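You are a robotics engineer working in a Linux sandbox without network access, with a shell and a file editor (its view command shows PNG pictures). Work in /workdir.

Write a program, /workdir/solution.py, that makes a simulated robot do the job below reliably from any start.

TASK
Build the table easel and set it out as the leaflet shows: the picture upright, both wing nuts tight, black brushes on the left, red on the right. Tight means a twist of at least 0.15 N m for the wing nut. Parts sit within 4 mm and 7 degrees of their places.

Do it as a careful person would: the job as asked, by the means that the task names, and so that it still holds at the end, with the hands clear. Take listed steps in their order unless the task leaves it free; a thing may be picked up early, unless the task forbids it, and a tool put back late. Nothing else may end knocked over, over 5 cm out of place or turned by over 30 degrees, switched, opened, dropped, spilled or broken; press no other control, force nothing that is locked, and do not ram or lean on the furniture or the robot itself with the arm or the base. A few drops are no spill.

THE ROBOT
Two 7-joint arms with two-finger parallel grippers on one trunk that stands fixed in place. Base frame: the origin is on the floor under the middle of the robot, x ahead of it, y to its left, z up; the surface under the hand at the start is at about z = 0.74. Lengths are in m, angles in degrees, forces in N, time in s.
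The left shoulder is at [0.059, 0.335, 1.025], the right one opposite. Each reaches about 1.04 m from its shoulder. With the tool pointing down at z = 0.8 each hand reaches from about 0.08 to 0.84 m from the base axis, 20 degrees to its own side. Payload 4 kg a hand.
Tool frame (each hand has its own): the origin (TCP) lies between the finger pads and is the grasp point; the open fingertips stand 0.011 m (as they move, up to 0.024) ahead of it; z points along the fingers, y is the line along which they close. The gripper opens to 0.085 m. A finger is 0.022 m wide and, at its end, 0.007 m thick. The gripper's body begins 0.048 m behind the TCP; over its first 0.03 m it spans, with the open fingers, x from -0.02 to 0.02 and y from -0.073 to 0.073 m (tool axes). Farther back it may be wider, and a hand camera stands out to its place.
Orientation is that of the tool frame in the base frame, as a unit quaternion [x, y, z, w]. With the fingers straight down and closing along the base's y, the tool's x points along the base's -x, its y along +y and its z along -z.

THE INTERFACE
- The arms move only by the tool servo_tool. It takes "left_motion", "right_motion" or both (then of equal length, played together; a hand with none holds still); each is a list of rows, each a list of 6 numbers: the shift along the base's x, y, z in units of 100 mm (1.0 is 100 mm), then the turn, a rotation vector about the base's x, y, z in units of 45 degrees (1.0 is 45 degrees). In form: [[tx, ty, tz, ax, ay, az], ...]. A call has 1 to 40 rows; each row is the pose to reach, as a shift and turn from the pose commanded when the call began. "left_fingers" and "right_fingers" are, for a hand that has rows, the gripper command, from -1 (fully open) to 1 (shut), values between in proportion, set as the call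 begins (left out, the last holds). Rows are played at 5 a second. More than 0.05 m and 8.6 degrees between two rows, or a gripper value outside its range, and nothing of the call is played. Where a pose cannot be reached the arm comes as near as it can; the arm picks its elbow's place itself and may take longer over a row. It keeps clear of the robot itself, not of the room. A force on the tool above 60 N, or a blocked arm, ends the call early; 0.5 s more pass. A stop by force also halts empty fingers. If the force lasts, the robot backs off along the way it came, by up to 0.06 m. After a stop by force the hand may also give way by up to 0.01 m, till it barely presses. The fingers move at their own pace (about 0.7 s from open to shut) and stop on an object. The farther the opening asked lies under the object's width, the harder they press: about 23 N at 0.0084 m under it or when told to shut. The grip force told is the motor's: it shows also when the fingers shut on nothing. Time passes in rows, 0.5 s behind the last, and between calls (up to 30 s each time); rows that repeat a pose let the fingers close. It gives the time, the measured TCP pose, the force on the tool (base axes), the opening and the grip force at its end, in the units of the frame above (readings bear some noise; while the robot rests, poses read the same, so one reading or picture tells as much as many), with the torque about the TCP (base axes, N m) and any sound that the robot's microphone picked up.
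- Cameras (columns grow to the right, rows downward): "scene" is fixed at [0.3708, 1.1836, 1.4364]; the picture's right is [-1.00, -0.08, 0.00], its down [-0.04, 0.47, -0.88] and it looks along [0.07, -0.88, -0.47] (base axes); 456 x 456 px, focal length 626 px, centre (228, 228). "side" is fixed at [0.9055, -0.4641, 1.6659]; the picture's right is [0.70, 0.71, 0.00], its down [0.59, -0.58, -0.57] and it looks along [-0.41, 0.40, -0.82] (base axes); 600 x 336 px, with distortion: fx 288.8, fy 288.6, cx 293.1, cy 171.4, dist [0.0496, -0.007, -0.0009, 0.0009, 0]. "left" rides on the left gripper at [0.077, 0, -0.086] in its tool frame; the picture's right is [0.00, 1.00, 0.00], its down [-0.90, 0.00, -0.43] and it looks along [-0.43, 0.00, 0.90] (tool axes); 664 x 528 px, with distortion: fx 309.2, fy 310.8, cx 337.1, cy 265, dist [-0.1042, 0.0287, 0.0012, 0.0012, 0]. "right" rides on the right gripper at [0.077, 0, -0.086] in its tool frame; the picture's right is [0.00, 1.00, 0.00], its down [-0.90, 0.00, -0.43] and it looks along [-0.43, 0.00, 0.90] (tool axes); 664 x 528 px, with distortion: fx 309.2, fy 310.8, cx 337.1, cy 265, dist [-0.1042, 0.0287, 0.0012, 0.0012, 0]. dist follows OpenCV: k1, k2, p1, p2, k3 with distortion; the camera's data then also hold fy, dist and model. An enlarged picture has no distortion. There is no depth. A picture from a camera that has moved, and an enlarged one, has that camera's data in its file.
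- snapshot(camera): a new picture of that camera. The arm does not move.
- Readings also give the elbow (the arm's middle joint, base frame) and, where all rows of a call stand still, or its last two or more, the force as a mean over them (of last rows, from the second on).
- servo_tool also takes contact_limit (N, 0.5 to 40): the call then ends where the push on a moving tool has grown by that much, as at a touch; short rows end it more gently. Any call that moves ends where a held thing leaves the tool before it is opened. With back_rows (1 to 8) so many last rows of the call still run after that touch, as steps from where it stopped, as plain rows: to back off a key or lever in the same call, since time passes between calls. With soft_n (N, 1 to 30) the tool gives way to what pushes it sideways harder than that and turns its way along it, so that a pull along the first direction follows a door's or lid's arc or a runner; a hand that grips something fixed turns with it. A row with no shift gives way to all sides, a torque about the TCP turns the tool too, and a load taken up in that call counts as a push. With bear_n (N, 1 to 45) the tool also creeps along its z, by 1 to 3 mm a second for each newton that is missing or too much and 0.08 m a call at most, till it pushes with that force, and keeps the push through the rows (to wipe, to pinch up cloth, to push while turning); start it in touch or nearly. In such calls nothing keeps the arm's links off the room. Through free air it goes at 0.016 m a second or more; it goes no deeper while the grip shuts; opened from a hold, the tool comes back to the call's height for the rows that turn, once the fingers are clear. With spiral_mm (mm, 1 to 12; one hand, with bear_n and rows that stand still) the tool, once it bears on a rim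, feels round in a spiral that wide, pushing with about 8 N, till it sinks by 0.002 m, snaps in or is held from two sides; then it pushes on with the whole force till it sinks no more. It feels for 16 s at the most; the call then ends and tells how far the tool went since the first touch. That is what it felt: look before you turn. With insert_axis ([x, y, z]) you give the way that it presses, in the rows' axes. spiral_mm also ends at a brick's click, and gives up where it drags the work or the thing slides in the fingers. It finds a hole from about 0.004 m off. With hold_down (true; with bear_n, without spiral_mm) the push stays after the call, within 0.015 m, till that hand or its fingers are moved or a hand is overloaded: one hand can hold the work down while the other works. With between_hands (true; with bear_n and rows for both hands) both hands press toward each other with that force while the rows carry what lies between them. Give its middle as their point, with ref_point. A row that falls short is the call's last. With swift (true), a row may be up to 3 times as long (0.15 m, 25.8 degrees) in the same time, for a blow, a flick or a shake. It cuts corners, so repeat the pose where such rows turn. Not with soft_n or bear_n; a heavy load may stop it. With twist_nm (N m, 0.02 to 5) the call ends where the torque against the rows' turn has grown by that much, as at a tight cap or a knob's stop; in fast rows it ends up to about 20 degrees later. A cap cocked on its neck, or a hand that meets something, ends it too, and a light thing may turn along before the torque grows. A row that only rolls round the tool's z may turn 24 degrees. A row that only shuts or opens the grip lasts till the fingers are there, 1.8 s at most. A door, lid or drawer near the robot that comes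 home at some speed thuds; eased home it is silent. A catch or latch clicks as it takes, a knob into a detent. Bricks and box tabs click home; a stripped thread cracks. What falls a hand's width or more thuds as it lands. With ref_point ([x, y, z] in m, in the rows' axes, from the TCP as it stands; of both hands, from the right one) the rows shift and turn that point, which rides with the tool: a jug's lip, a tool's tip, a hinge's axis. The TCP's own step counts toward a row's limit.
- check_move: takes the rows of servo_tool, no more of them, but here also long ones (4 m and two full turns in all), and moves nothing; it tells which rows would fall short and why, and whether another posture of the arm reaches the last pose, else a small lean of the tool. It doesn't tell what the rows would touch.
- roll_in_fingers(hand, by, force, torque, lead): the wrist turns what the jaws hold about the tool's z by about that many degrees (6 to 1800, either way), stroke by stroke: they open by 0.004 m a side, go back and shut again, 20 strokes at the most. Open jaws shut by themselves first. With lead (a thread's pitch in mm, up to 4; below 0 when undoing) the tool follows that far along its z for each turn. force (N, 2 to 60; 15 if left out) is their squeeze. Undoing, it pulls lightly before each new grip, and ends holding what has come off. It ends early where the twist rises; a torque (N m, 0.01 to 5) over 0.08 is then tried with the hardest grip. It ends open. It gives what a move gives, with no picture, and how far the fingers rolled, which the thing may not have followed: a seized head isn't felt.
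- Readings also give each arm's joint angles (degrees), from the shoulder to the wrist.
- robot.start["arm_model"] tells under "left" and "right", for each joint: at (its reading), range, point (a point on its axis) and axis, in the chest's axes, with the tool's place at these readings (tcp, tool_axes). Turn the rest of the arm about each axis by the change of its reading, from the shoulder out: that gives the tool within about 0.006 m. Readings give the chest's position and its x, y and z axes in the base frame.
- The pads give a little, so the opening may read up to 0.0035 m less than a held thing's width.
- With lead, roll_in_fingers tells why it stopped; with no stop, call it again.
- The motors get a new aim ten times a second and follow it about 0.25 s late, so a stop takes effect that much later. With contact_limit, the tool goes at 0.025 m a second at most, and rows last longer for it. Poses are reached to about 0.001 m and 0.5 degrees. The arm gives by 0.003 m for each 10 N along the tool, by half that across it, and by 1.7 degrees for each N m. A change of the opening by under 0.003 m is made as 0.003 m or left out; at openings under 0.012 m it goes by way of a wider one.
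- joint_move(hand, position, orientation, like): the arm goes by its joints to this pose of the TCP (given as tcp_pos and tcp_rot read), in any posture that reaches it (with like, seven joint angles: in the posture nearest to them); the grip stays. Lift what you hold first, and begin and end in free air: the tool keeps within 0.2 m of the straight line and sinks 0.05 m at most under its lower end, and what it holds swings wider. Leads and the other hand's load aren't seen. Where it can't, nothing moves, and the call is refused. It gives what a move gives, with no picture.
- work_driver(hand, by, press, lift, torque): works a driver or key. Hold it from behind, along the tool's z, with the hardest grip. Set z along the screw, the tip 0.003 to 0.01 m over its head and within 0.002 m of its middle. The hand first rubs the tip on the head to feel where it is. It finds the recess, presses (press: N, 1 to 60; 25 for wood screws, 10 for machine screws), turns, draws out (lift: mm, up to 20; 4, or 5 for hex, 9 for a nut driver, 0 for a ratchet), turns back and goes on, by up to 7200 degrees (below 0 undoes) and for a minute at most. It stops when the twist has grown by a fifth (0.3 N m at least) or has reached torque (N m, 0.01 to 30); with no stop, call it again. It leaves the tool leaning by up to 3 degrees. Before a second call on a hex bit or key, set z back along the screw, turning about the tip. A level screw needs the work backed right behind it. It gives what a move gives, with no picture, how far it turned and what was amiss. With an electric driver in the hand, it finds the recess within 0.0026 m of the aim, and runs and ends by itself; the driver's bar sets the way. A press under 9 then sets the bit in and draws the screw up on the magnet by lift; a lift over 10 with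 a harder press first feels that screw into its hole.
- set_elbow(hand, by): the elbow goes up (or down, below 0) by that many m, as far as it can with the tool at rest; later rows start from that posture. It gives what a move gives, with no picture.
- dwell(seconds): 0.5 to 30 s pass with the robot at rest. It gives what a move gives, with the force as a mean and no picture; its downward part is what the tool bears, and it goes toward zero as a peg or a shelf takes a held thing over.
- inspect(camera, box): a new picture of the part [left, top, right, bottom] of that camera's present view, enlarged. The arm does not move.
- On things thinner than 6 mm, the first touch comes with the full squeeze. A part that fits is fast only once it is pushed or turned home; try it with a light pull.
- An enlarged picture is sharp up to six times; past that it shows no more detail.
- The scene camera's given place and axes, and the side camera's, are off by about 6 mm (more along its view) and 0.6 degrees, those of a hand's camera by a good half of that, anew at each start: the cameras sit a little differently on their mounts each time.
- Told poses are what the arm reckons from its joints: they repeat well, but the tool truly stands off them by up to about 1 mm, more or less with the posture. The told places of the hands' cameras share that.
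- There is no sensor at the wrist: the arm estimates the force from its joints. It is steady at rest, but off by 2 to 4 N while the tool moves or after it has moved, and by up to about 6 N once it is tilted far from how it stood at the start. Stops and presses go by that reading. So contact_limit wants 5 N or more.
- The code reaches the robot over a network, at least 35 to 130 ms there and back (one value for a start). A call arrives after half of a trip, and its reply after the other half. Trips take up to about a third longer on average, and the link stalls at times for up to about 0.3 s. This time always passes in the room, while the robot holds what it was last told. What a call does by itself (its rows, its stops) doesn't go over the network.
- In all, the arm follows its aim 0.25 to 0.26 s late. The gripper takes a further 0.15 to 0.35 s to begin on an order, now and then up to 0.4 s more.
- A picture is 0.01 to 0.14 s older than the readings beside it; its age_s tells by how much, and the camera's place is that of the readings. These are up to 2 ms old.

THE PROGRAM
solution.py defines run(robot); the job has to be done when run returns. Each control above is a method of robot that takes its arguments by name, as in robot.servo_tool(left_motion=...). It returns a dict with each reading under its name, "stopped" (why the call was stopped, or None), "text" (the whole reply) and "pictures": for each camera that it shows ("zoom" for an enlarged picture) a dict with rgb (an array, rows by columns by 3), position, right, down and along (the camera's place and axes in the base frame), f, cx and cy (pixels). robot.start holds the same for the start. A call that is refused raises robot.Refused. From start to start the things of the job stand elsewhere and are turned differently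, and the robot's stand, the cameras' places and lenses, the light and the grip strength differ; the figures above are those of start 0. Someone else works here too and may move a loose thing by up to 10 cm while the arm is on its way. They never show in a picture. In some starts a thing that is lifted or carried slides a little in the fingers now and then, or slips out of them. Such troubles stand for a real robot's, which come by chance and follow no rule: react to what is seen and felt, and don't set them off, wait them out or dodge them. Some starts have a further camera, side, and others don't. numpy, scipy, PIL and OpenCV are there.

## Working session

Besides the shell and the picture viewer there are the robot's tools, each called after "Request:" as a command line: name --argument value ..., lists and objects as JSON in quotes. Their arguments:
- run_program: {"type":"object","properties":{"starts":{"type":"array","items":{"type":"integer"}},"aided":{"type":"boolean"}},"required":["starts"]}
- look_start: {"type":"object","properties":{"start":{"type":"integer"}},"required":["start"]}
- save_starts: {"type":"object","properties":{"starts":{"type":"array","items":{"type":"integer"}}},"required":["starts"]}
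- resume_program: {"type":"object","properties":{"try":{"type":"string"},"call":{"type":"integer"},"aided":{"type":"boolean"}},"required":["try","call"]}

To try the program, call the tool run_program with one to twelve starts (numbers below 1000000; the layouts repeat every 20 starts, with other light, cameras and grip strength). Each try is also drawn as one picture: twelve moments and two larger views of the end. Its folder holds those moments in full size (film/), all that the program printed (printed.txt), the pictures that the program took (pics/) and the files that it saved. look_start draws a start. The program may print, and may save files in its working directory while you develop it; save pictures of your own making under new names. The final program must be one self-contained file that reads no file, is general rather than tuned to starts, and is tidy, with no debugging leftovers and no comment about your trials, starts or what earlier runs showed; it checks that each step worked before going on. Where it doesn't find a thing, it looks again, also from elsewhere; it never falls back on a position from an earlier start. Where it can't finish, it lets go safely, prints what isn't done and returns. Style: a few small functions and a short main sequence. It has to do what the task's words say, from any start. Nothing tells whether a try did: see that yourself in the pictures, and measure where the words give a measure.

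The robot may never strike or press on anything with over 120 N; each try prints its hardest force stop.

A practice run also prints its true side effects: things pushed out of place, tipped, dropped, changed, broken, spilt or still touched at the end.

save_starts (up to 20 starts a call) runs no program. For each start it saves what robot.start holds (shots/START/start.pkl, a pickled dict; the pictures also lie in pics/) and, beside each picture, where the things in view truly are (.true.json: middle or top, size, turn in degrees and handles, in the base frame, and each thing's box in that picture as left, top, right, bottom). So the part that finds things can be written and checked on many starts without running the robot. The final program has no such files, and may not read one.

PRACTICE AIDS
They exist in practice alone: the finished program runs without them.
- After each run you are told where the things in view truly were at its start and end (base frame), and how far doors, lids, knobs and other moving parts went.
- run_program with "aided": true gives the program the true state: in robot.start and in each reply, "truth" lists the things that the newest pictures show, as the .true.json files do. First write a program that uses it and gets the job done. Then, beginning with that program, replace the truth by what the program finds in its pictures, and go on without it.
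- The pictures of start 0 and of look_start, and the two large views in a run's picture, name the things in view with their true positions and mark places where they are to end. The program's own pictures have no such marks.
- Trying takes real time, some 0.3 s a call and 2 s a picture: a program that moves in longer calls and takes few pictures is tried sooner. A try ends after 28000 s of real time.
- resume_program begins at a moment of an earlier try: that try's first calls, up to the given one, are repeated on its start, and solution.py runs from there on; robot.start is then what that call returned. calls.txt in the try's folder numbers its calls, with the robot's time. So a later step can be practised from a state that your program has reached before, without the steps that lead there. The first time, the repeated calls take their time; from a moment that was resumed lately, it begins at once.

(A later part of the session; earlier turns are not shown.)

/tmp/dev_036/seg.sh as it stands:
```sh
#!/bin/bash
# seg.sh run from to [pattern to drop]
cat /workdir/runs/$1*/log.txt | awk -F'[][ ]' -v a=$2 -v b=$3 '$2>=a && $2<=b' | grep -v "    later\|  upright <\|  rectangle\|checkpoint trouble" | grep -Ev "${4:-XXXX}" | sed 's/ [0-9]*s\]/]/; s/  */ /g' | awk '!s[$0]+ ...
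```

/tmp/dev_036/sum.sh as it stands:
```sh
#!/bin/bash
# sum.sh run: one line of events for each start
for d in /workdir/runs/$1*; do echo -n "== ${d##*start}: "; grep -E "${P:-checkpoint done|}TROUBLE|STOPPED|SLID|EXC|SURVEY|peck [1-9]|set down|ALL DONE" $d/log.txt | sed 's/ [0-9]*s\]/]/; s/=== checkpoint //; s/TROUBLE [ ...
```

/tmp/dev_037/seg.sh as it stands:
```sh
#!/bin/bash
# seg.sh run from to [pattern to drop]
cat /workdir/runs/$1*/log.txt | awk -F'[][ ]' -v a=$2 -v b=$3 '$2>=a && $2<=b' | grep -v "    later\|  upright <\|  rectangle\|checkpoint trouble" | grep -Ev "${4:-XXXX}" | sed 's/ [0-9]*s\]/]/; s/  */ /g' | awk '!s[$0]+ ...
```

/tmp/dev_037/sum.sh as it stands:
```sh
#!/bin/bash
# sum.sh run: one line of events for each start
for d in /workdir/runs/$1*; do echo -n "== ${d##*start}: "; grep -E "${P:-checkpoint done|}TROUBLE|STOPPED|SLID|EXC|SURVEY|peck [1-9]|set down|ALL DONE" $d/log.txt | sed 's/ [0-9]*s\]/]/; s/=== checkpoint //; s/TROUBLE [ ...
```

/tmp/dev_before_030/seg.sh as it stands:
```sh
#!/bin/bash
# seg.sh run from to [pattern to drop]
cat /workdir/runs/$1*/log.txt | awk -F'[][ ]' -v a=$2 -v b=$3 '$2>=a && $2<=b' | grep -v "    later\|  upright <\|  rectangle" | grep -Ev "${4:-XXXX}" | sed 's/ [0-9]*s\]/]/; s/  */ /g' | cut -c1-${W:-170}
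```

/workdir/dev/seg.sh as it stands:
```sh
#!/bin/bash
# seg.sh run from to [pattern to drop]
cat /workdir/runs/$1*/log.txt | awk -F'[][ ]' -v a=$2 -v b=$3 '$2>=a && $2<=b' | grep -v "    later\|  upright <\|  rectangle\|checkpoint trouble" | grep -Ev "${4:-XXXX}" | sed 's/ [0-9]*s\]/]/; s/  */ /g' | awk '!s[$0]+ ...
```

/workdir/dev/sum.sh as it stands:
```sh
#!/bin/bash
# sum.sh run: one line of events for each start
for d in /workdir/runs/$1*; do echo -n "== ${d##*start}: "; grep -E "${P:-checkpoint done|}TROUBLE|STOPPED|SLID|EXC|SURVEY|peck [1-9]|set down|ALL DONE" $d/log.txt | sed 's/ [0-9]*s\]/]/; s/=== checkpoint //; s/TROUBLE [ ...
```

Request:
run_program --starts '[108,121,124,125,127,130,133,135,139,128,138,131]'

```text
start 108: the program ran to its end; ended at 2079 s after 1307 calls; force stops 0; side effects: none; picture: runs/038_start108/film.png
truly, at the start (base frame, m): easel base middle [0.464, 0.117, 0.77], turned -96.0 degrees; easel upright middle [0.537, 0.486, 0.859], turned -90.0 degrees; ledge peg middle [0.384, -0.115, 0.761], turned -90.0 degrees; steel washer middle [0.38, -0.215, 0.756], turned -90.0 degrees; blue water pot middle [0.282, -0.007, 0.761], turned -87.0 degrees; easel upright middle [0.537, 0.366, 0.859], turned -90.0 degrees; ledge peg middle [0.384, -0.165, 0.761], turned -90.0 degrees; steel washer middle [0.38, -0.265, 0.756], turned -90.0 degrees; blue water pot middle [0.301, -0.386, 0.761], turned 60.0 degrees; easel ledge middle [0.429, 0.425, 0.757], turned -90.0 degrees; painted landscape block middle [0.484, 0.426, 0.798], turned -90.0 degrees; easel clamp bar middle [0.364, 0.425, 0.758], turned -90.0 degrees; easel head rail middle [0.301, 0.425, 0.758], turned -90.0 degrees; four well china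 palette middle [0.441, -0.19, 0.754], turned -90.0 degrees; black mop paintbrush middle [0.558, -0.115, 0.83], turned -90.0 degrees; black mop paintbrush middle [0.558, -0.215, 0.83], turned -90.0 degrees
truly, at the end (base frame, m): easel base middle [0.468, 0.118, 0.77], turned -97.0 degrees; easel upright middle [0.535, 0.049, 0.875], turned -97.0 degrees; ledge peg middle [0.533, 0.17, 0.815], turned -116.0 degrees; steel washer middle [0.557, 0.046, 0.976], turned -120.0 degrees; blue water pot middle [0.421, 0.237, 0.781], turned -82.0 degrees; easel upright middle [0.55, 0.168, 0.875], turned -97.0 degrees; ledge peg middle [0.518, 0.052, 0.815], turned -107.0 degrees; steel washer middle [0.571, 0.165, 0.976], turned -95.0 degrees; blue water pot middle [0.392, 0.015, 0.781], turned 38.0 degrees; easel ledge middle [0.527, 0.11, 0.833], turned -97.0 degrees; painted landscape block middle [0.53, 0.11, 0.891], turned -97.0 degrees; easel clamp bar middle [0.55, 0.108, 0.944], turned -97.0 degrees; easel head rail middle [0.563, 0.106, 0.97], turned -97.0 degrees; four well china palette middle [0.404, 0.126, 0.768], turned -97.0 degrees; black mop paintbrush middle [0.555, 0.236, 0.844], turned -98.0 degrees; black mop paintbrush middle [0.502, 0.243, 0.844], turned -72.0 degrees
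all done
[1307 2079s] real 3.76e+03 cpu 387

start 121: the program ran to its end; ended at 1154 s after 578 calls; force stops 0; side effects: none; picture: runs/038_start121/film.png
truly, at the start (base frame, m): easel base middle [0.499, 0.053, 0.77], turned -84.0 degrees; easel upright middle [0.585, 0.43, 0.859], turned -86.0 degrees; ledge peg middle [0.438, -0.167, 0.761], turned -91.0 degrees; steel washer middle [0.433, -0.267, 0.756], turned -91.0 degrees; blue water pot middle [0.492, -0.468, 0.761], turned 73.0 degrees; easel upright middle [0.593, 0.31, 0.859], turned -86.0 degrees; ledge peg middle [0.438, -0.217, 0.761], turned -91.0 degrees; steel washer middle [0.433, -0.317, 0.756], turned -91.0 degrees; blue water pot middle [0.687, -0.4, 0.761], turned -116.0 degrees; easel ledge middle [0.481, 0.362, 0.757], turned -86.0 degrees; painted landscape block middle [0.536, 0.366, 0.798], turned -86.0 degrees; easel clamp bar middle [0.771, 0.382, 0.747], turned 99.0 degrees; easel head rail middle [0.353, 0.353, 0.758], turned -86.0 degrees; four well china palette middle [0.495, -0.242, 0.754], turned -91.0 degrees; black mop paintbrush middle [0.612, -0.168, 0.83], turned -91.0 degrees; black mop paintbrush middle [0.611, -0.268, 0.83], turned -91.0 degrees
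truly, at the end (base frame, m): easel base middle [0.502, 0.052, 0.77], turned -83.0 degrees; easel upright middle [0.584, 0.002, 0.875], turned -83.0 degrees; ledge peg middle [0.552, 0.118, 0.816], turned -99.0 degrees; steel washer middle [0.433, -0.267, 0.756], turned -91.0 degrees; blue water pot middle [0.492, -0.468, 0.761], turned 73.0 degrees; easel upright middle [0.569, 0.121, 0.875], turned -83.0 degrees; ledge peg middle [0.567, -0.001, 0.816], turned -89.0 degrees; steel washer middle [0.433, -0.317, 0.756], turned -91.0 degrees; blue water pot middle [0.687, -0.4, 0.761], turned -116.0 degrees; easel ledge middle [0.561, 0.059, 0.834], turned -83.0 degrees; painted landscape block middle [0.576, 0.31, 0.78], turned -22.0 degrees; easel clamp bar middle [0.771, 0.382, 0.747], turned 99.0 degrees; easel head rail middle [0.353, 0.353, 0.758], turned -86.0 degrees; four well china palette middle [0.495, -0.242, 0.754], turned -91.0 degrees; black mop paintbrush middle [0.612, -0.168, 0.83], turned -91.0 degrees; black mop paintbrush middle [0.611, -0.268, 0.83], turned -91.0 degrees
Stopped: the picture is not where it was ['picture']
[578 1154s] real 1.65e+03 cpu 226

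start 124: the program ran to its end; ended at 2677 s after 1495 calls; force stops 1, the hardest at 60 N; side effects: none; picture: runs/038_start124/film.png
truly, at the start (base frame, m): easel base middle [0.505, -0.09, 0.77], turned -90.0 degrees; easel upright middle [0.601, 0.254, 0.859], turned -92.0 degrees; ledge peg middle [0.43, -0.335, 0.761], turned -89.0 degrees; steel washer middle [0.428, -0.435, 0.756], turned -89.0 degrees; blue water pot middle [0.676, -0.208, 0.761], turned -85.0 degrees; easel upright middle [0.597, 0.134, 0.859], turned -92.0 degrees; ledge peg middle [0.431, -0.385, 0.761], turned -89.0 degrees; steel washer middle [0.429, -0.485, 0.756], turned -89.0 degrees; blue water pot middle [0.352, -0.19, 0.761], turned -117.0 degrees; easel ledge middle [0.491, 0.197, 0.757], turned -92.0 degrees; painted landscape block middle [0.546, 0.195, 0.798], turned -92.0 degrees; easel clamp bar middle [0.426, 0.199, 0.758], turned -92.0 degrees; easel head rail middle [0.363, 0.2, 0.758], turned -92.0 degrees; four well china palette middle [0.489, -0.409, 0.754], turned -89.0 degrees; black mop paintbrush middle [0.604, -0.332, 0.83], turned -89.0 degrees; black mop paintbrush middle [0.606, -0.432, 0.83], turned -89.0 degrees
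truly, at the end (base frame, m): easel base middle [0.508, -0.091, 0.77], turned -89.0 degrees; easel upright middle [0.584, -0.149, 0.875], turned -89.0 degrees; ledge peg middle [0.567, -0.15, 0.815], turned -89.0 degrees; steel washer middle [0.603, -0.03, 0.976], turned -119.0 degrees; blue water pot middle [0.449, -0.205, 0.781], turned -101.0 degrees; easel upright middle [0.581, -0.03, 0.875], turned -89.0 degrees; ledge peg middle [0.564, -0.031, 0.815], turned -91.0 degrees; steel washer middle [0.605, -0.149, 0.976], turned -119.0 degrees; blue water pot middle [0.444, 0.019, 0.781], turned -131.0 degrees; easel ledge middle [0.567, -0.09, 0.833], turned -89.0 degrees; painted landscape block middle [0.571, -0.09, 0.891], turned -89.0 degrees; easel clamp bar middle [0.591, -0.089, 0.944], turned -89.0 degrees; easel head rail middle [0.603, -0.09, 0.97], turned -89.0 degrees; four well china palette middle [0.445, -0.092, 0.768], turned -89.0 degrees; black mop paintbrush middle [0.577, 0.039, 0.844], turned -89.0 degrees; black mop paintbrush middle [0.523, 0.037, 0.844], turned -89.0 degrees
all done
[1495 2677s] real 4.76e+03 cpu 726

start 125: the program ran to its end; ended at 2280 s after 1371 calls; force stops 0; side effects: none; picture: runs/038_start125/film.png
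truly, at the start (base frame, m): easel base middle [0.461, -0.004, 0.77], turned -91.0 degrees; easel upright middle [0.563, 0.368, 0.859], turned -87.0 degrees; ledge peg middle [0.384, -0.215, 0.761], turned -90.0 degrees; steel washer middle [0.38, -0.315, 0.756], turned -90.0 degrees; blue water pot middle [0.628, -0.307, 0.761], turned 36.0 degrees; easel upright middle [0.569, 0.248, 0.859], turned -87.0 degrees; ledge peg middle [0.384, -0.265, 0.761], turned -90.0 degrees; steel washer middle [0.38, -0.365, 0.756], turned -90.0 degrees; blue water pot middle [0.477, -0.543, 0.761], turned 23.0 degrees; easel ledge middle [0.458, 0.302, 0.757], turned -87.0 degrees; painted landscape block middle [0.513, 0.305, 0.798], turned -87.0 degrees; easel clamp bar middle [0.733, 0.119, 0.747], turned 57.0 degrees; easel head rail middle [0.331, 0.295, 0.758], turned -87.0 degrees; four well china palette middle [0.441, -0.29, 0.754], turned -90.0 degrees; black mop paintbrush middle [0.558, -0.215, 0.83], turned -90.0 degrees; black mop paintbrush middle [0.558, -0.315, 0.83], turned -90.0 degrees
truly, at the end (base frame, m): easel base middle [0.465, -0.005, 0.77], turned -90.0 degrees; easel upright middle [0.54, -0.065, 0.875], turned -90.0 degrees; ledge peg middle [0.523, 0.054, 0.815], turned -90.0 degrees; steel washer middle [0.562, -0.065, 0.976], turned -92.0 degrees; blue water pot middle [0.403, -0.117, 0.781], turned 51.0 degrees; easel upright middle [0.54, 0.054, 0.875], turned -90.0 degrees; ledge peg middle [0.522, -0.065, 0.815], turned -100.0 degrees; steel washer middle [0.562, 0.054, 0.976], turned -91.0 degrees; blue water pot middle [0.404, 0.107, 0.781], turned 38.0 degrees; easel ledge middle [0.524, -0.006, 0.833], turned -90.0 degrees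; painted landscape block middle [0.528, -0.007, 0.891], turned -90.0 degrees; easel clamp bar middle [0.548, -0.005, 0.944], turned -90.0 degrees; easel head rail middle [0.561, -0.005, 0.97], turned -90.0 degrees; four well china palette middle [0.401, -0.005, 0.768], turned -90.0 degrees; black mop paintbrush middle [0.537, 0.122, 0.844], turned -61.0 degrees; black mop paintbrush middle [0.484, 0.123, 0.844], turned -90.0 degrees
all done
[1371 2280s] real 4.17e+03 cpu 495

start 127: the program ran to its end; ended at 2453 s after 1439 calls; force stops 0; side effects: none; picture: runs/038_start127/film.png
truly, at the start (base frame, m): easel base middle [0.487, -0.046, 0.77], turned -87.0 degrees; easel upright middle [0.608, 0.313, 0.859], turned -88.0 degrees; ledge peg middle [0.437, -0.272, 0.761], turned -90.0 degrees; steel washer middle [0.433, -0.372, 0.756], turned -90.0 degrees; blue water pot middle [0.782, 0.01, 0.761], turned 91.0 degrees; easel upright middle [0.613, 0.193, 0.859], turned -88.0 degrees; ledge peg middle [0.437, -0.322, 0.761], turned -90.0 degrees; steel washer middle [0.432, -0.422, 0.756], turned -90.0 degrees; blue water pot middle [0.659, -0.116, 0.761], turned 170.0 degrees; easel ledge middle [0.503, 0.249, 0.757], turned -88.0 degrees; painted landscape block middle [0.558, 0.251, 0.798], turned -88.0 degrees; easel clamp bar middle [0.438, 0.246, 0.758], turned -88.0 degrees; easel head rail middle [0.375, 0.243, 0.758], turned -88.0 degrees; four well china palette middle [0.494, -0.348, 0.754], turned -90.0 degrees; black mop paintbrush middle [0.611, -0.274, 0.83], turned -90.0 degrees; black mop paintbrush middle [0.611, -0.374, 0.83], turned -90.0 degrees
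truly, at the end (base frame, m): easel base middle [0.518, -0.038, 0.77], turned -93.0 degrees; easel upright middle [0.589, -0.101, 0.875], turned -93.0 degrees; ledge peg middle [0.578, 0.018, 0.815], turned -93.0 degrees; steel washer middle [0.611, -0.103, 0.976], turned -121.0 degrees; blue water pot middle [0.461, 0.078, 0.781], turned 88.0 degrees; easel upright middle [0.595, 0.018, 0.875], turned -93.0 degrees; ledge peg middle [0.572, -0.101, 0.815], turned -102.0 degrees; steel washer middle [0.618, 0.017, 0.976], turned -124.0 degrees; blue water pot middle [0.451, -0.147, 0.781], turned -177.0 degrees; easel ledge middle [0.577, -0.041, 0.833], turned -93.0 degrees; painted landscape block middle [0.58, -0.041, 0.891], turned -93.0 degrees; easel clamp bar middle [0.6, -0.042, 0.944], turned -93.0 degrees; easel head rail middle [0.613, -0.044, 0.97], turned -93.0 degrees; four well china palette middle [0.454, -0.035, 0.768], turned -93.0 degrees; black mop paintbrush middle [0.595, 0.086, 0.844], turned -63.0 degrees; black mop paintbrush middle [0.541, 0.089, 0.844], turned -64.0 degrees
all done
[1439 2453s] real 4.22e+03 cpu 531

start 130: the program ran to its end; ended at 4901 s after 2447 calls; force stops 0; side effects: none; picture: runs/038_start130/film.png
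truly, at the start (base frame, m): easel base middle [0.531, 0.027, 0.77], turned -89.0 degrees; easel upright middle [0.631, 0.402, 0.859], turned -85.0 degrees; ledge peg middle [0.483, -0.203, 0.761], turned -90.0 degrees; steel washer middle [0.479, -0.303, 0.756], turned -90.0 degrees; blue water pot middle [0.377, -0.097, 0.761], turned -141.0 degrees; easel upright middle [0.641, 0.282, 0.859], turned -85.0 degrees; ledge peg middle [0.483, -0.253, 0.761], turned -90.0 degrees; steel washer middle [0.479, -0.353, 0.756], turned -90.0 degrees; blue water pot middle [0.744, -0.298, 0.761], turned 77.0 degrees; easel ledge middle [0.528, 0.333, 0.757], turned -85.0 degrees; painted landscape block middle [0.583, 0.338, 0.798], turned -85.0 degrees; easel clamp bar middle [0.464, 0.328, 0.758], turned -85.0 degrees; easel head rail middle [0.401, 0.323, 0.758], turned -85.0 degrees; four well china palette middle [0.54, -0.278, 0.754], turned -90.0 degrees; black mop paintbrush middle [0.657, -0.204, 0.83], turned -90.0 degrees; black mop paintbrush middle [0.657, -0.304, 0.83], turned -90.0 degrees
truly, at the end (base frame, m): easel base middle [0.533, 0.026, 0.77], turned -89.0 degrees; easel upright middle [0.609, -0.032, 0.875], turned -89.0 degrees; ledge peg middle [0.589, 0.088, 0.815], turned -100.0 degrees; steel washer middle [0.631, -0.032, 0.976], turned -122.0 degrees; blue water pot middle [0.377, -0.097, 0.761], turned -141.0 degrees; easel upright middle [0.606, 0.088, 0.875], turned -89.0 degrees; ledge peg middle [0.592, -0.032, 0.815], turned -95.0 degrees; steel washer middle [0.628, 0.088, 0.976], turned -119.0 degrees; blue water pot middle [0.744, -0.298, 0.761], turned 77.0 degrees; easel ledge middle [0.592, 0.028, 0.834], turned -89.0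 degrees; painted landscape block middle [0.595, 0.028, 0.891], turned -89.0 degrees; easel clamp bar middle [0.615, 0.028, 0.944], turned -88.0 degrees; easel head rail middle [0.629, 0.029, 0.97], turned -88.0 degrees; four well china palette middle [0.543, -0.279, 0.754], turned -90.0 degrees; black mop paintbrush middle [0.661, -0.204, 0.83], turned -90.0 degrees; black mop paintbrush middle [0.66, -0.304, 0.83], turned -90.0 degrees
Stopped: the nut was not found ['nut']
[2447 4901s] real 6.37e+03 cpu 1.43e+03

start 133: the program ran to its end; ended at 3232 s after 1711 calls; force stops 0; side effects: none; picture: runs/038_start133/film.png
truly, at the start (base frame, m): easel base middle [0.414, -0.043, 0.77], turned -83.0 degrees; easel upright middle [0.494, 0.32, 0.859], turned -88.0 degrees; ledge peg middle [0.334, -0.265, 0.761], turned -90.0 degrees; steel washer middle [0.33, -0.365, 0.756], turned -90.0 degrees; blue water pot middle [0.473, -0.479, 0.761], turned 178.0 degrees; easel upright middle [0.498, 0.2, 0.859], turned -88.0 degrees; ledge peg middle [0.334, -0.315, 0.761], turned -90.0 degrees; steel washer middle [0.33, -0.415, 0.756], turned -90.0 degrees; blue water pot middle [0.696, -0.538, 0.761], turned -19.0 degrees; easel ledge middle [0.388, 0.257, 0.757], turned -88.0 degrees; painted landscape block middle [0.443, 0.258, 0.798], turned -88.0 degrees; easel clamp bar middle [0.323, 0.255, 0.758], turned -88.0 degrees; easel head rail middle [0.26, 0.252, 0.758], turned -88.0 degrees; four well china palette middle [0.391, -0.34, 0.754], turned -90.0 degrees; black mop paintbrush middle [0.508, -0.265, 0.83], turned -90.0 degrees; black mop paintbrush middle [0.508, -0.365, 0.83], turned -90.0 degrees
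truly, at the end (base frame, m): easel base middle [0.416, -0.042, 0.77], turned -84.0 degrees; easel upright middle [0.496, -0.093, 0.875], turned -84.0 degrees; ledge peg middle [0.467, 0.024, 0.815], turned -84.0 degrees; steel washer middle [0.518, -0.091, 0.976], turned -106.0 degrees; blue water pot middle [0.342, 0.062, 0.781], turned -159.0 degrees; easel upright middle [0.484, 0.025, 0.875], turned -84.0 degrees; ledge peg middle [0.479, -0.095, 0.815], turned -80.0 degrees; steel washer middle [0.506, 0.027, 0.976], turned -80.0 degrees; blue water pot middle [0.366, -0.16, 0.781], turned -27.0 degrees; easel ledge middle [0.475, -0.036, 0.833], turned -84.0 degrees; painted landscape block middle [0.478, -0.036, 0.891], turned -84.0 degrees; easel clamp bar middle [0.498, -0.033, 0.944], turned -84.0 degrees; easel head rail middle [0.511, -0.032, 0.97], turned -84.0 degrees; four well china palette middle [0.352, -0.048, 0.768], turned -84.0 degrees; black mop paintbrush middle [0.476, 0.092, 0.844], turned -84.0 degrees; black mop paintbrush middle [0.42, 0.087, 0.844], turned 6.0 degrees
all done
[1711 3232s] real 6.53e+03 cpu 1.77e+03

start 135: the program ran to its end; ended at 2134 s after 1309 calls; force stops 0; side effects: none; picture: runs/038_start135/film.png
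truly, at the start (base frame, m): easel base middle [0.397, -0.035, 0.77], turned -92.0 degrees; easel upright middle [0.48, 0.346, 0.859], turned -88.0 degrees; ledge peg middle [0.334, -0.265, 0.761], turned -90.0 degrees; steel washer middle [0.33, -0.365, 0.756], turned -90.0 degrees; blue water pot middle [0.582, -0.292, 0.761], turned 74.0 degrees; easel upright middle [0.484, 0.226, 0.859], turned -88.0 degrees; ledge peg middle [0.334, -0.315, 0.761], turned -90.0 degrees; steel washer middle [0.33, -0.415, 0.756], turned -90.0 degrees; blue water pot middle [0.22, -0.509, 0.761], turned 130.0 degrees; easel ledge middle [0.374, 0.282, 0.757], turned -88.0 degrees; painted landscape block middle [0.429, 0.284, 0.798], turned -88.0 degrees; easel clamp bar middle [0.309, 0.28, 0.758], turned -88.0 degrees; easel head rail middle [0.246, 0.278, 0.758], turned -88.0 degrees; four well china palette middle [0.391, -0.34, 0.754], turned -90.0 degrees; black mop paintbrush middle [0.508, -0.265, 0.83], turned -90.0 degrees; black mop paintbrush middle [0.508, -0.365, 0.83], turned -90.0 degrees
truly, at the end (base frame, m): easel base middle [0.398, -0.034, 0.77], turned -93.0 degrees; easel upright middle [0.47, -0.097, 0.875], turned -93.0 degrees; ledge peg middle [0.459, 0.023, 0.815], turned -93.0 degrees; steel washer middle [0.493, -0.098, 0.976], turned -87.0 degrees; blue water pot middle [0.342, 0.081, 0.781], turned 72.0 degrees; easel upright middle [0.476, 0.022, 0.875], turned -93.0 degrees; ledge peg middle [0.453, -0.096, 0.815], turned -90.0 degrees; steel washer middle [0.498, 0.021, 0.976], turned -93.0 degrees; blue water pot middle [0.332, -0.143, 0.781], turned 112.0 degrees; easel ledge middle [0.458, -0.037, 0.833], turned -93.0 degrees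; painted landscape block middle [0.461, -0.038, 0.891], turned -93.0 degrees; easel clamp bar middle [0.481, -0.037, 0.944], turned -93.0 degrees; easel head rail middle [0.495, -0.039, 0.97], turned -93.0 degrees; four well china palette middle [0.334, -0.031, 0.768], turned -92.0 degrees; black mop paintbrush middle [0.476, 0.091, 0.844], turned -92.0 degrees; black mop paintbrush middle [0.422, 0.094, 0.844], turned -2.0 degrees
all done
[1309 2134s] real 3.66e+03 cpu 322

start 139: the program ran to its end; ended at 2292 s after 1379 calls; force stops 0; side effects: none; picture: runs/038_start139/film.png
truly, at the start (base frame, m): easel base middle [0.419, -0.047, 0.77], turned -84.0 degrees; easel upright middle [0.495, 0.335, 0.859], turned -86.0 degrees; ledge peg middle [0.334, -0.265, 0.761], turned -90.0 degrees; steel washer middle [0.33, -0.365, 0.756], turned -90.0 degrees; blue water pot middle [0.583, -0.424, 0.761], turned 115.0 degrees; easel upright middle [0.503, 0.215, 0.859], turned -86.0 degrees; ledge peg middle [0.334, -0.315, 0.761], turned -90.0 degrees; steel washer middle [0.33, -0.415, 0.756], turned -90.0 degrees; blue water pot middle [0.592, -0.272, 0.761], turned -24.0 degrees; easel ledge middle [0.391, 0.267, 0.757], turned -86.0 degrees; painted landscape block middle [0.446, 0.271, 0.798], turned -86.0 degrees; easel clamp bar middle [0.327, 0.263, 0.758], turned -86.0 degrees; easel head rail middle [0.264, 0.258, 0.758], turned -86.0 degrees; four well china palette middle [0.391, -0.34, 0.754], turned -90.0 degrees; black mop paintbrush middle [0.508, -0.265, 0.83], turned -90.0 degrees; black mop paintbrush middle [0.508, -0.365, 0.83], turned -90.0 degrees
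truly, at the end (base frame, m): easel base middle [0.421, -0.046, 0.77], turned -85.0 degrees; easel upright middle [0.501, -0.098, 0.875], turned -85.0 degrees; ledge peg middle [0.473, 0.019, 0.815], turned -85.0 degrees; steel washer middle [0.523, -0.097, 0.976], turned -110.0 degrees; blue water pot middle [0.37, -0.163, 0.781], turned 120.0 degrees; easel upright middle [0.49, 0.02, 0.875], turned -85.0 degrees; ledge peg middle [0.484, -0.1, 0.815], turned -82.0 degrees; steel washer middle [0.513, 0.022, 0.976], turned -82.0 degrees; blue water pot middle [0.35, 0.06, 0.781], turned -4.0 degrees; easel ledge middle [0.48, -0.041, 0.833], turned -85.0 degrees; painted landscape block middle [0.484, -0.04, 0.891], turned -85.0 degrees; easel clamp bar middle [0.504, -0.038, 0.944], turned -85.0 degrees; easel head rail middle [0.517, -0.037, 0.97], turned -85.0 degrees; four well china palette middle [0.358, -0.052, 0.768], turned -85.0 degrees; black mop paintbrush middle [0.481, 0.088, 0.844], turned -85.0 degrees; black mop paintbrush middle [0.428, 0.083, 0.844], turned 6.0 degrees
all done
[1379 2292s] real 4.18e+03 cpu 548

start 128: the program ran to its end; ended at 2293 s after 1384 calls; force stops 0; side effects: none; picture: runs/038_start128/film.png
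truly, at the start (base frame, m): easel base middle [0.464, 0.117, 0.77], turned -96.0 degrees; easel upright middle [0.537, 0.486, 0.859], turned -90.0 degrees; ledge peg middle [0.384, -0.115, 0.761], turned -90.0 degrees; steel washer middle [0.38, -0.215, 0.756], turned -90.0 degrees; blue water pot middle [0.282, -0.007, 0.761], turned -87.0 degrees; easel upright middle [0.537, 0.366, 0.859], turned -90.0 degrees; ledge peg middle [0.384, -0.165, 0.761], turned -90.0 degrees; steel washer middle [0.38, -0.265, 0.756], turned -90.0 degrees; blue water pot middle [0.301, -0.386, 0.761], turned 60.0 degrees; easel ledge middle [0.429, 0.425, 0.757], turned -90.0 degrees; painted landscape block middle [0.484, 0.426, 0.798], turned -90.0 degrees; easel clamp bar middle [0.364, 0.425, 0.758], turned -90.0 degrees; easel head rail middle [0.301, 0.425, 0.758], turned -90.0 degrees; four well china palette middle [0.441, -0.19, 0.754], turned -90.0 degrees; black mop paintbrush middle [0.558, -0.115, 0.83], turned -90.0 degrees; black mop paintbrush middle [0.558, -0.215, 0.83], turned -90.0 degrees
truly, at the end (base frame, m): easel base middle [0.465, 0.116, 0.77], turned -95.0 degrees; easel upright middle [0.534, 0.05, 0.875], turned -95.0 degrees; ledge peg middle [0.528, 0.17, 0.815], turned -111.0 degrees; steel washer middle [0.556, 0.048, 0.976], turned -120.0 degrees; blue water pot middle [0.414, 0.233, 0.781], turned -92.0 degrees; easel upright middle [0.545, 0.169, 0.875], turned -95.0 degrees; ledge peg middle [0.517, 0.051, 0.815], turned -106.0 degrees; steel washer middle [0.568, 0.166, 0.976], turned -96.0 degrees; blue water pot middle [0.394, 0.01, 0.781], turned 55.0 degrees; easel ledge middle [0.524, 0.111, 0.833], turned -95.0 degrees; painted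 landscape block middle [0.528, 0.11, 0.891], turned -95.0 degrees; easel clamp bar middle [0.548, 0.109, 0.944], turned -95.0 degrees; easel head rail middle [0.561, 0.108, 0.97], turned -95.0 degrees; four well china palette middle [0.402, 0.122, 0.768], turned -95.0 degrees; black mop paintbrush middle [0.549, 0.237, 0.844], turned -96.0 degrees; black mop paintbrush middle [0.495, 0.242, 0.844], turned -65.0 degrees
all done
[1384 2293s] real 4.01e+03 cpu 403

start 138: the program ran to its end; ended at 2762 s after 1572 calls; force stops 0; side effects: none; picture: runs/038_start138/film.png
truly, at the start (base frame, m): easel base middle [0.566, -0.037, 0.77], turned -85.0 degrees; easel upright middle [0.646, 0.333, 0.859], turned -92.0 degrees; ledge peg middle [0.458, -0.27, 0.761], turned -90.0 degrees; steel washer middle [0.453, -0.37, 0.756], turned -90.0 degrees; blue water pot middle [0.77, -0.377, 0.761], turned -39.0 degrees; easel upright middle [0.643, 0.213, 0.859], turned -92.0 degrees; ledge peg middle [0.457, -0.32, 0.761], turned -90.0 degrees; steel washer middle [0.453, -0.42, 0.756], turned -90.0 degrees; blue water pot middle [0.719, -0.269, 0.761], turned 110.0 degrees; easel ledge middle [0.537, 0.276, 0.757], turned -92.0 degrees; painted landscape block middle [0.592, 0.275, 0.798], turned -92.0 degrees; easel clamp bar middle [0.472, 0.278, 0.758], turned -92.0 degrees; easel head rail middle [0.409, 0.28, 0.758], turned -92.0 degrees; four well china palette middle [0.514, -0.346, 0.754], turned -90.0 degrees; black mop paintbrush middle [0.632, -0.271, 0.83], turned -90.0 degrees; black mop paintbrush middle [0.631, -0.371, 0.83], turned -90.0 degrees
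truly, at the end (base frame, m): easel base middle [0.528, -0.04, 0.77], turned -84.0 degrees; easel upright middle [0.609, -0.091, 0.875], turned -84.0 degrees; ledge peg middle [0.579, 0.025, 0.815], turned -90.0 degrees; steel washer middle [0.631, -0.089, 0.976], turned -42.0 degrees; blue water pot middle [0.479, -0.158, 0.781], turned -47.0 degrees; easel upright middle [0.596, 0.028, 0.875], turned -84.0 degrees; ledge peg middle [0.592, -0.093, 0.815], turned -90.0 degrees; steel washer middle [0.618, 0.03, 0.976], turned -113.0 degrees; blue water pot middle [0.455, 0.065, 0.781], turned 117.0 degrees; easel ledge middle [0.587, -0.034, 0.833], turned -84.0 degrees; painted landscape block middle [0.591, -0.033, 0.891], turned -84.0 degrees; easel clamp bar middle [0.611, -0.03, 0.944], turned -84.0 degrees; easel head rail middle [0.624, -0.03, 0.97], turned -84.0 degrees; four well china palette middle [0.465, -0.047, 0.768], turned -84.0 degrees; black mop paintbrush middle [0.586, 0.095, 0.844], turned -84.0 degrees; black mop paintbrush middle [0.535, 0.09, 0.844], turned -56.0 degrees
all done
[1570 2762s] real 5.03e+03 cpu 689

start 131: the program ran to its end; ended at 4422 s after 2701 calls; force stops 0; side effects: none; picture: runs/038_start131/film.png
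truly, at the start (base frame, m): easel base middle [0.489, -0.042, 0.77], turned -86.0 degrees; easel upright middle [0.597, 0.347, 0.859], turned -81.0 degrees; ledge peg middle [0.409, -0.266, 0.761], turned -90.0 degrees; steel washer middle [0.406, -0.366, 0.756], turned -90.0 degrees; blue water pot middle [0.666, -0.124, 0.761], turned -69.0 degrees; easel upright middle [0.615, 0.229, 0.859], turned -81.0 degrees; ledge peg middle [0.41, -0.316, 0.761], turned -90.0 degrees; steel washer middle [0.406, -0.416, 0.756], turned -90.0 degrees; blue water pot middle [0.723, -0.428, 0.761], turned 20.0 degrees; easel ledge middle [0.5, 0.272, 0.757], turned -81.0 degrees; painted landscape block middle [0.554, 0.28, 0.798], turned -81.0 degrees; easel clamp bar middle [0.436, 0.262, 0.758], turned -81.0 degrees; easel head rail middle [0.373, 0.252, 0.758], turned -81.0 degrees; four well china palette middle [0.467, -0.34, 0.754], turned -90.0 degrees; black mop paintbrush middle [0.583, -0.265, 0.83], turned -90.0 degrees; black mop paintbrush middle [0.584, -0.365, 0.83], turned -90.0 degrees
truly, at the end (base frame, m): easel base middle [0.499, -0.044, 0.77], turned -84.0 degrees; easel upright middle [0.579, -0.096, 0.875], turned -84.0 degrees; ledge peg middle [0.55, 0.021, 0.815], turned -84.0 degrees; steel washer middle [0.589, 0.025, 0.976], turned -121.0 degrees; blue water pot middle [0.666, -0.124, 0.761], turned -69.0 degrees; easel upright middle [0.567, 0.023, 0.875], turned -84.0 degrees; ledge peg middle [0.562, -0.098, 0.815], turned -95.0 degrees; steel washer middle [0.59, 0.025, 0.978], turned -32.0 degrees; blue water pot middle [0.723, -0.428, 0.761], turned 20.0 degrees; easel ledge middle [0.558, -0.037, 0.833], turned -84.0 degrees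; painted landscape block middle [0.561, -0.037, 0.891], turned -84.0 degrees; easel clamp bar middle [0.581, -0.035, 0.944], turned -84.0 degrees; easel head rail middle [0.594, -0.034, 0.97], turned -84.0 degrees; four well china palette middle [0.467, -0.341, 0.754], turned -90.0 degrees; black mop paintbrush middle [0.583, -0.265, 0.83], turned -90.0 degrees; black mop paintbrush middle [0.584, -0.365, 0.83], turned -90.0 degrees
[2701 4422s] EXC 2747, in call < 979, in follow < 1066, in drive < 1158, in travel_to_easiest < 1173, in go_and_look < 1401, in examine RuntimeError: dev guard
[2701 4422s] real 5.1e+03 cpu 581
```

```bash
cd /workdir; W=900 bash dev/sum.sh 038 2>/dev/null | sed 's/[0-9]* done [a-z]*\( bar\| rail\)\?\(x[0-9]\)\?; //g; s/nut has turned in the fingers/nut turned/g'
```

```text
== 108: 102 SLID; 380 T clamp bar LOST; 536 set down nut; 774 set down nutx2; 1048 T pot LOST; 1114 peck; 1303 ALL DONE

== 121: 124 peck; 145 SLID; 164 peck; 363 T picture LOSTx23; 574 STOPPED the picture LOST

== 124: 585 T nut LOST; 638 set down nutx2; 882 set down nut; 889 T nut LOST; 925 set down nut; 932 T nut LOST; 964 T nut turned; 966 SLID; 972 set down nut; 979 T nut LOST; 1281 T there is no clear way for the arm; 1494 ALL DONE

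== 125: 552 T nut LOST; 572 set down nutx2; 831 set down nut; 1044 T palette LOSTx2; 1370 ALL DONE

== 127: 551 T nut LOST; 591 set down nut; 815 set down nut; 824 T nut LOST; 871 set down nut; 880 T nut LOST; 906 set down nut; 1104 T nut is not where it should be; 1438 ALL DONE

== 128: 31 SURVEY there is no room for the hand; 441 peckx3; 606 set down nut; 833 set down nutx2; 1306 peck; 1383 ALL DONE

== 130: 125 SLIDx2; 149 peckx2; 381 peckx6; 620 T nut LOSTx2; 702 set down nut; 705 T nut LOSTx2; 753 T nut turned; 766 set down nut; 809 peck; 1016 set down nut; 1022 T nut LOST; 1055 T nut turned; 1063 set down nut; 1066 T nut LOSTx2; 1104 T there is no room for the hand; 1587 T nut was not foundx3; 2443 STOPPED the nut was not found

== 131: 157 peck; 192 peck; 531 peckx3; 572 T washer LOST; 1066 T washer was not found; 1096 peckx5; 1138 SLID; 1149 peckx12; 1255 T washer did not enter its seat; 1263 set down washer; 1520 T washer LOST; 2007 T washer was not foundx2; 2701 EXC 2747, in call < 979, in follow < 1066, in drive < 1158, in travel_to_easiest < 1173, in go_and_look < 1401, in examine RuntimeError: dev guard

== 133: 434 SLID; 436 peck; 553 T nut LOST; 575 set down nut; 578 T nut LOSTx2; 625 T nut turned; 627 SLID; 633 set down nut; 645 T nut LOSTx2; 739 set down nut; 750 T nut LOST; 751 T there is no room for the hand; 765 T nut LOSTx2; 811 T there is no room for the handx2; 834 set down nut; 837 T nut LOST; 855 T there is no clear way for the arm; 865 T nut LOST; 894 T nut turned; 896 SLID; 902 set down nut; 1126 T nut turned; 1129 SLIDx3; 1133 T nut keeps sliding; 1140 set down nut; 1147 T nut LOST; 1395 SLID; 1424 SLID; 1707 ALL DONE

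== 135: 571 set down nut; 791 set down nutx2; 1306 ALL DONE

== 138: 183 peck; 349 SLID; 492 T washer LOST; 542 T washer LOSTx3; 646 T nut LOSTx2; 681 T nut turned; 688 set down nut; 694 T nut LOST; 721 T nut turned; 728 set down nut; 736 T nut LOST; 755 T nut turned; 763 set down nut; 999 set down nut; 1261 T pot LOST; 1404 T it found no way there; nothing movedx2; 1414 set down brush; 1422 SLID; 1567 ALL DONE

== 139: 543 T nut LOST; 566 SLID; 572 set down nut; 799 set down nut; 802 T nut LOST; 836 set down nut; 1046 T palette LOSTx2; 1375 ALL DONE
```

View /workdir/runs/038_start121/film.png

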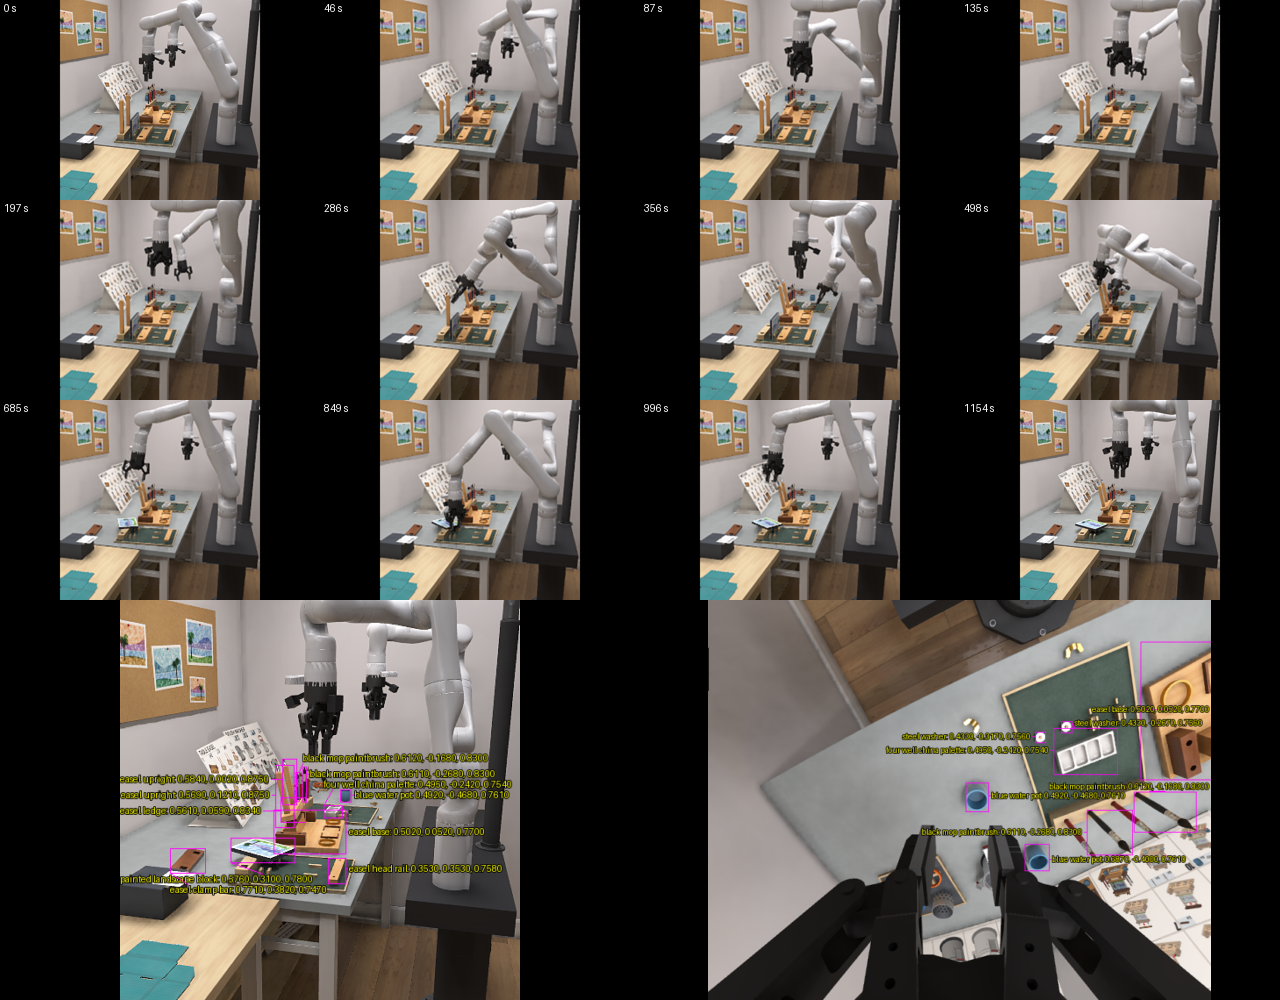

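```bash
cd /workdir; W=190 bash dev/seg.sh 038_start121 350 470 'rectangle|creep' | head -70
```

```text
[352] group base 6 inf <0.5 0.0 -0.1|0.0 0.2 0.0> 0.586
[352] group base 6 inf <-0.1 0.0 -0.0|0.0 0.0 -0.0> 0.582
[352] seated ledge <-0.1 -0.3 0.1|-0.3 1.6 -0.5> 0.888
[352] === checkpoint done ledge
[352] plan picture 0.488 2 left <0.0 -10.0 109.3|127.3 127.3 -0.0> <-0.1 0.0 0.9|0.0 -9.0 0.0>
[355] group picture 1 inf <0.3 -0.9 0.1|0.0 0.0 0.0> 1
[359] gripped 12.1 12 [-0.5 0.8 3.5]
[361] held picture <0.1 0.0 -0.1|0.0 -0.1 0.0> 0.882
[362] * servo_tool stopped in row 5 (left hand): the held thing left the tool; the commanded pose is now the measured one
[363] TROUBLE picture the picture is not where it was
[366] group picture 1 inf <1.4 0.1 -0.2|-0.0 0.1 0.1> 0.611
[379] recognise picture <533.7 350.8 781.9|-3.6 90.5 2.8> [0.97 0.98] [1. 1.] 1.93
[379] recognise picture <533.8 350.8 781.7|-3.6 90.4 2.8> [0.97 0.98] [1. 1.] 1.82
[379] plan picture inf 0
[379] plan push 13.3 left 0.043 <579.5 447.3 796.4|-131.7 122.7 0.0> <554.3 264.4 781.9|-20.2 88.9 19.2>
[385] TROUBLE picture the picture is not where it was
[388] group picture 1 inf <2.9 3.2 -0.5|0.2 0.1 0.1> 1
[388] plan picture inf 0
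[388] plan push 12.9 left 0.043 <643.3 209.4 799.0|138.3 -87.8 30.7> <547.9 286.9 781.3|-27.1 87.6 26.5>
[394] TROUBLE picture the picture is not where it was
[397] group picture 1 inf <-1.8 -3.8 -0.2|0.2 0.1 1.5> 1
[397] plan picture inf 0
[397] plan push 12.8 left 0.043 <535.6 389.0 796.4|-160.1 82.3 0.0> <571.1 253.1 781.1|-35.1 85.5 34.7>
[403] TROUBLE picture the picture is not where it was
[406] group picture 1 inf <0.5 2.5 -0.3|0.1 0.1 0.2> 1
[406] plan picture inf 0
[406] plan push 12.8 left 0.043 <671.9 228.7 799.0|154.2 -64.2 34.2> <556.0 269.7 780.8|-42.1 83.3 41.9>
[412] TROUBLE picture the picture is not where it was
[415] group picture 1 inf <1.3 -2.0 -0.2|0.1 0.1 0.2> 1
[415] plan picture inf 0
[415] plan push 12.8 left 0.043 <512.6 364.8 796.4|-171.2 55.7 0.0> <574.0 254.1 780.6|-35.2 85.5 35.2>
[421] TROUBLE picture the picture is not where it was
[424] group picture 1 inf <-1.4 0.7 -0.0|0.1 0.0 0.6> 1
[424] plan picture inf 0
[424] plan push 12.8 left 0.043 <674.0 228.6 799.0|154.7 -63.2 34.3> <557.5 268.0 780.5|-42.6 83.1 42.7>
[430] TROUBLE picture the picture is not where it was
[433] group picture 1 inf <0.5 -1.3 -0.0|0.1 0.0 0.4> 1
[433] plan picture inf 0
[433] plan push 12.8 left 0.043 <511.6 363.2 796.4|-171.7 54.1 0.0> <575.0 253.7 780.4|-35.8 85.2 36.2>
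[439] TROUBLE picture the picture is not where it was
[442] group picture 1 inf <-1.4 0.2 -0.1|0.0 0.1 0.4> 1
[442] plan picture inf 0
[442] plan push 12.8 left 0.043 <673.5 231.2 799.0|155.3 -62.1 34.4> <557.9 267.4 780.2|-43.1 82.9 43.5>
[448] TROUBLE picture the picture is not where it was
[451] group picture 1 inf <-0.6 -0.2 -0.1|0.1 0.0 0.3> 1
[451] plan picture inf 0
[451] plan push 12.6 left 0.043 <509.8 362.9 796.4|-172.0 53.0 0.0> <581.9 250.3 780.1|-43.3 82.8 43.8>
[457] TROUBLE picture the picture is not where it was
[460] group picture 1 inf <-0.2 1.0 0.0|0.0 0.0 0.1> 1
[460] plan picture inf 0
[460] plan push 12.7 left 0.043 <683.4 245.8 799.0|161.5 -49.6 35.8> <563.4 262.6 780.1|-50.3 80.0 50.8>
[466] TROUBLE picture the picture is not where it was
[469] group picture 1 inf <-1.2 -0.8 0.1|0.1 0.0 0.0> 1
[469] plan picture inf 0
[469] plan push 12.6 left 0.043 <500.7 348.6 796.4|-175.7 39.1 0.0> <582.0 251.5 780.1|-43.3 82.7 44.0>
```

```bash
cd /workdir; python3 - <<'E'
import pickle
D=pickle.load(open('/workdir/runs/038_start121/dev.pkl','rb')); print([l['n'] for l in D['looks'] if l['n']>350])
E
sed -n 1,94p dev/d_parts.py
```

```text
[352, 355, 361, 366, 369, 370, 372, 374, 377, 379, 388, 397, 406, 415, 424, 433, 442, 451, 460, 469, 478, 487, 496, 505, 514, 523, 532, 541, 550, 559, 568]


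# ----------------------------------------------------------------------------------------------
# The kit, in mm. Each part's frame has x away from the robot, y to the left and z up as it is laid out.
# ----------------------------------------------------------------------------------------------
TABLE = 0.74
SIDES = {'right': -1, 'left': 1}
SOCKETS = shift(0.0572, 0, 0.055) @ ry(11)      # the top of the leaning block, in the base's frame
FOOT = SOCKETS @ shift(z=-0.030)                # midway between the feet of the uprights
STUD = shift(z=0.226)                           # the tip of an upright's screw
CAMERA = shift(0.077, 0, -0.086) @ turn([-19.93, -19.93, 88.4])
FULL_OPENING = 0.0853
TIPS = [0, 1, 5, 6]                             # which of the gripper's boxes are the fingers' ends


def at(x=0.0, y=0.0, z=0.0):
    """A shift given in mm."""
    return shift(x * MM, y * MM, z * MM)


def base_shape():
    shape = Shape(8).block((-100, -150, 0), (100, 150, 18.4)).block((-21, -85, -40), (21, 85, 0), SOCKETS)
    for side in (-1, 1):
        shape.square(0, 60 * side, 0, 18.6, SOCKETS)
        shape.block((0, 128.2 * side - 14, 18), (90, 128.2 * side + 14, 53.6))
        shape.ring(18, 128.2 * side, 53.6, 5.4, count=12).ring(72, 128.2 * side, 53.6, 5.4, count=12)
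        shape.ring(-62.2, 112.2 * side, 27.8, 22.7).ring(-62.2, 112.2 * side, 27.8, 26)
        for yaw in range(0, 360, 45):
            shape.solid((23.5, -9, 18), (24.5, 9, 27.5), at(-62.2, 112.2 * side) @ rz(yaw))
        for low, high in (((24, 20), (28, 56)), ((-28, 20), (-24, 56)), ((-28, 56), (28, 60))):
            shape.block((*low, 18.4), (*high, 24), at(-64.2) @ rz(90 - 90 * side), foot=True)
    return shape


def tray_shape(front, holder_x, holder_size):
    shape = Shape(10).solid((front, -115, 0), (front + 300, 115, 6))
    for inset in (0, 5):
        x0, x1, y = front + inset, front + 300 - inset, 115 - inset
        shape.outline([(x0, -y, 9.6), (x1, -y, 9.6), (x1, y, 9.6), (x0, y, 9.6)])
    for x in (front, front + 295):
        shape.solid((x, -115, 0), (x + 5, 115, 10))
    for y in (-115, 110):
        shape.solid((front, y, 0), (front + 300, y + 5, 10))
    width, length, height = holder_size
    return shape.block((holder_x - width / 2, -length / 2, 6), (holder_x + width / 2, length / 2, height))


def wood_tray_shape():
    shape = tray_shape(-165, 108, (32.8, 168, 32.5))
    for x in (40, 62):
        shape.solid((x, -62, 6), (x + 8, -38, 25.5)).solid((x, 38, 6), (x + 8, 62, 25.5))
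    for y in (-35, 35):
        shape.solid((-81, y - 5, 6), (-45, y + 5, 14)).solid((-136, y - 5, 6), (-120, y + 5, 13))
    return shape


def small_tray_shape():
    shape = tray_shape(-156, 117, (30, 200, 37.5))
    for y in (25, 75):
        shape.solid((-60, y - 7, 6), (-36, y + 7, 23)).solid((-76, y - 2.5, 6), (-65, y + 2.5, 14))
        shape.solid((-66, -y - 5, 6), (-56, -y + 5, 14))
    return shape


def stud_shape(count):
    """The screw on top of an upright, about its tip."""
    shape = Shape().ring(0, 0, 0, 2.05, count=count).ring(0, 0, -1, 2.95, count=count, soft=True)
    return shape.rod((0, 0, -10), (0, 0, -1.5), 2.95, count=count // 2).solid((-1.4, -1.4, -21), (1.4, 1.4, 0))


def upright_shape():
    shape = Shape(8).block((-9, -9, 0), (9, 9, 201), foot=True).solid((-7, -7, 201), (7, 7, 205))
    shape.outline([(-7, -7, 205), (7, -7, 205), (7, 7, 205), (-7, 7, 205)])
    for side in (rz(0), rz(90), rz(180), rz(270)):
        shape.edge((9, -9, 0), (9, 9, 0), X, frame=side, count=8)
    for side in (rz(0), rz(180)):
        shape.ring(0, 0, 9, 3.1, frame=at(z=50) @ side @ ry(90), count=12)
    return shape.include(stud_shape(8), STUD)


def peg_shape():
    shape = Shape().rod((-13, 0, 0), (-1, 0, 0), 7).rod((5, 0, 0), (22, 0, 0), 3).solid((-16, -5, -5), (0, 5, 5))
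    shape.ring(0, 0, -0.2, 7, frame=ry(90), soft=True).ring(0, 0, 15.45, 6.6, frame=ry(-90), soft=True)
    return shape.ring(0, 0, 25.2, 2.5, frame=ry(90), count=16, soft=True).solid((0, -2, -2), (25, 2, 2))


def slider_shape(length, thickness, lip):
    """The ledge or the clamp bar: a slat with two square holes and a lip along its front."""
    shape = Shape(6).block((-24, -length / 2, 0), (24, length / 2, thickness), foot=True)
    shape.block((-24, -length / 2, lip[0]), (-20, length / 2, lip[1]))
    return shape.square(7, 60, thickness, 19.2).square(7, -60, thickness, 19.2)


def rail_shape():
```

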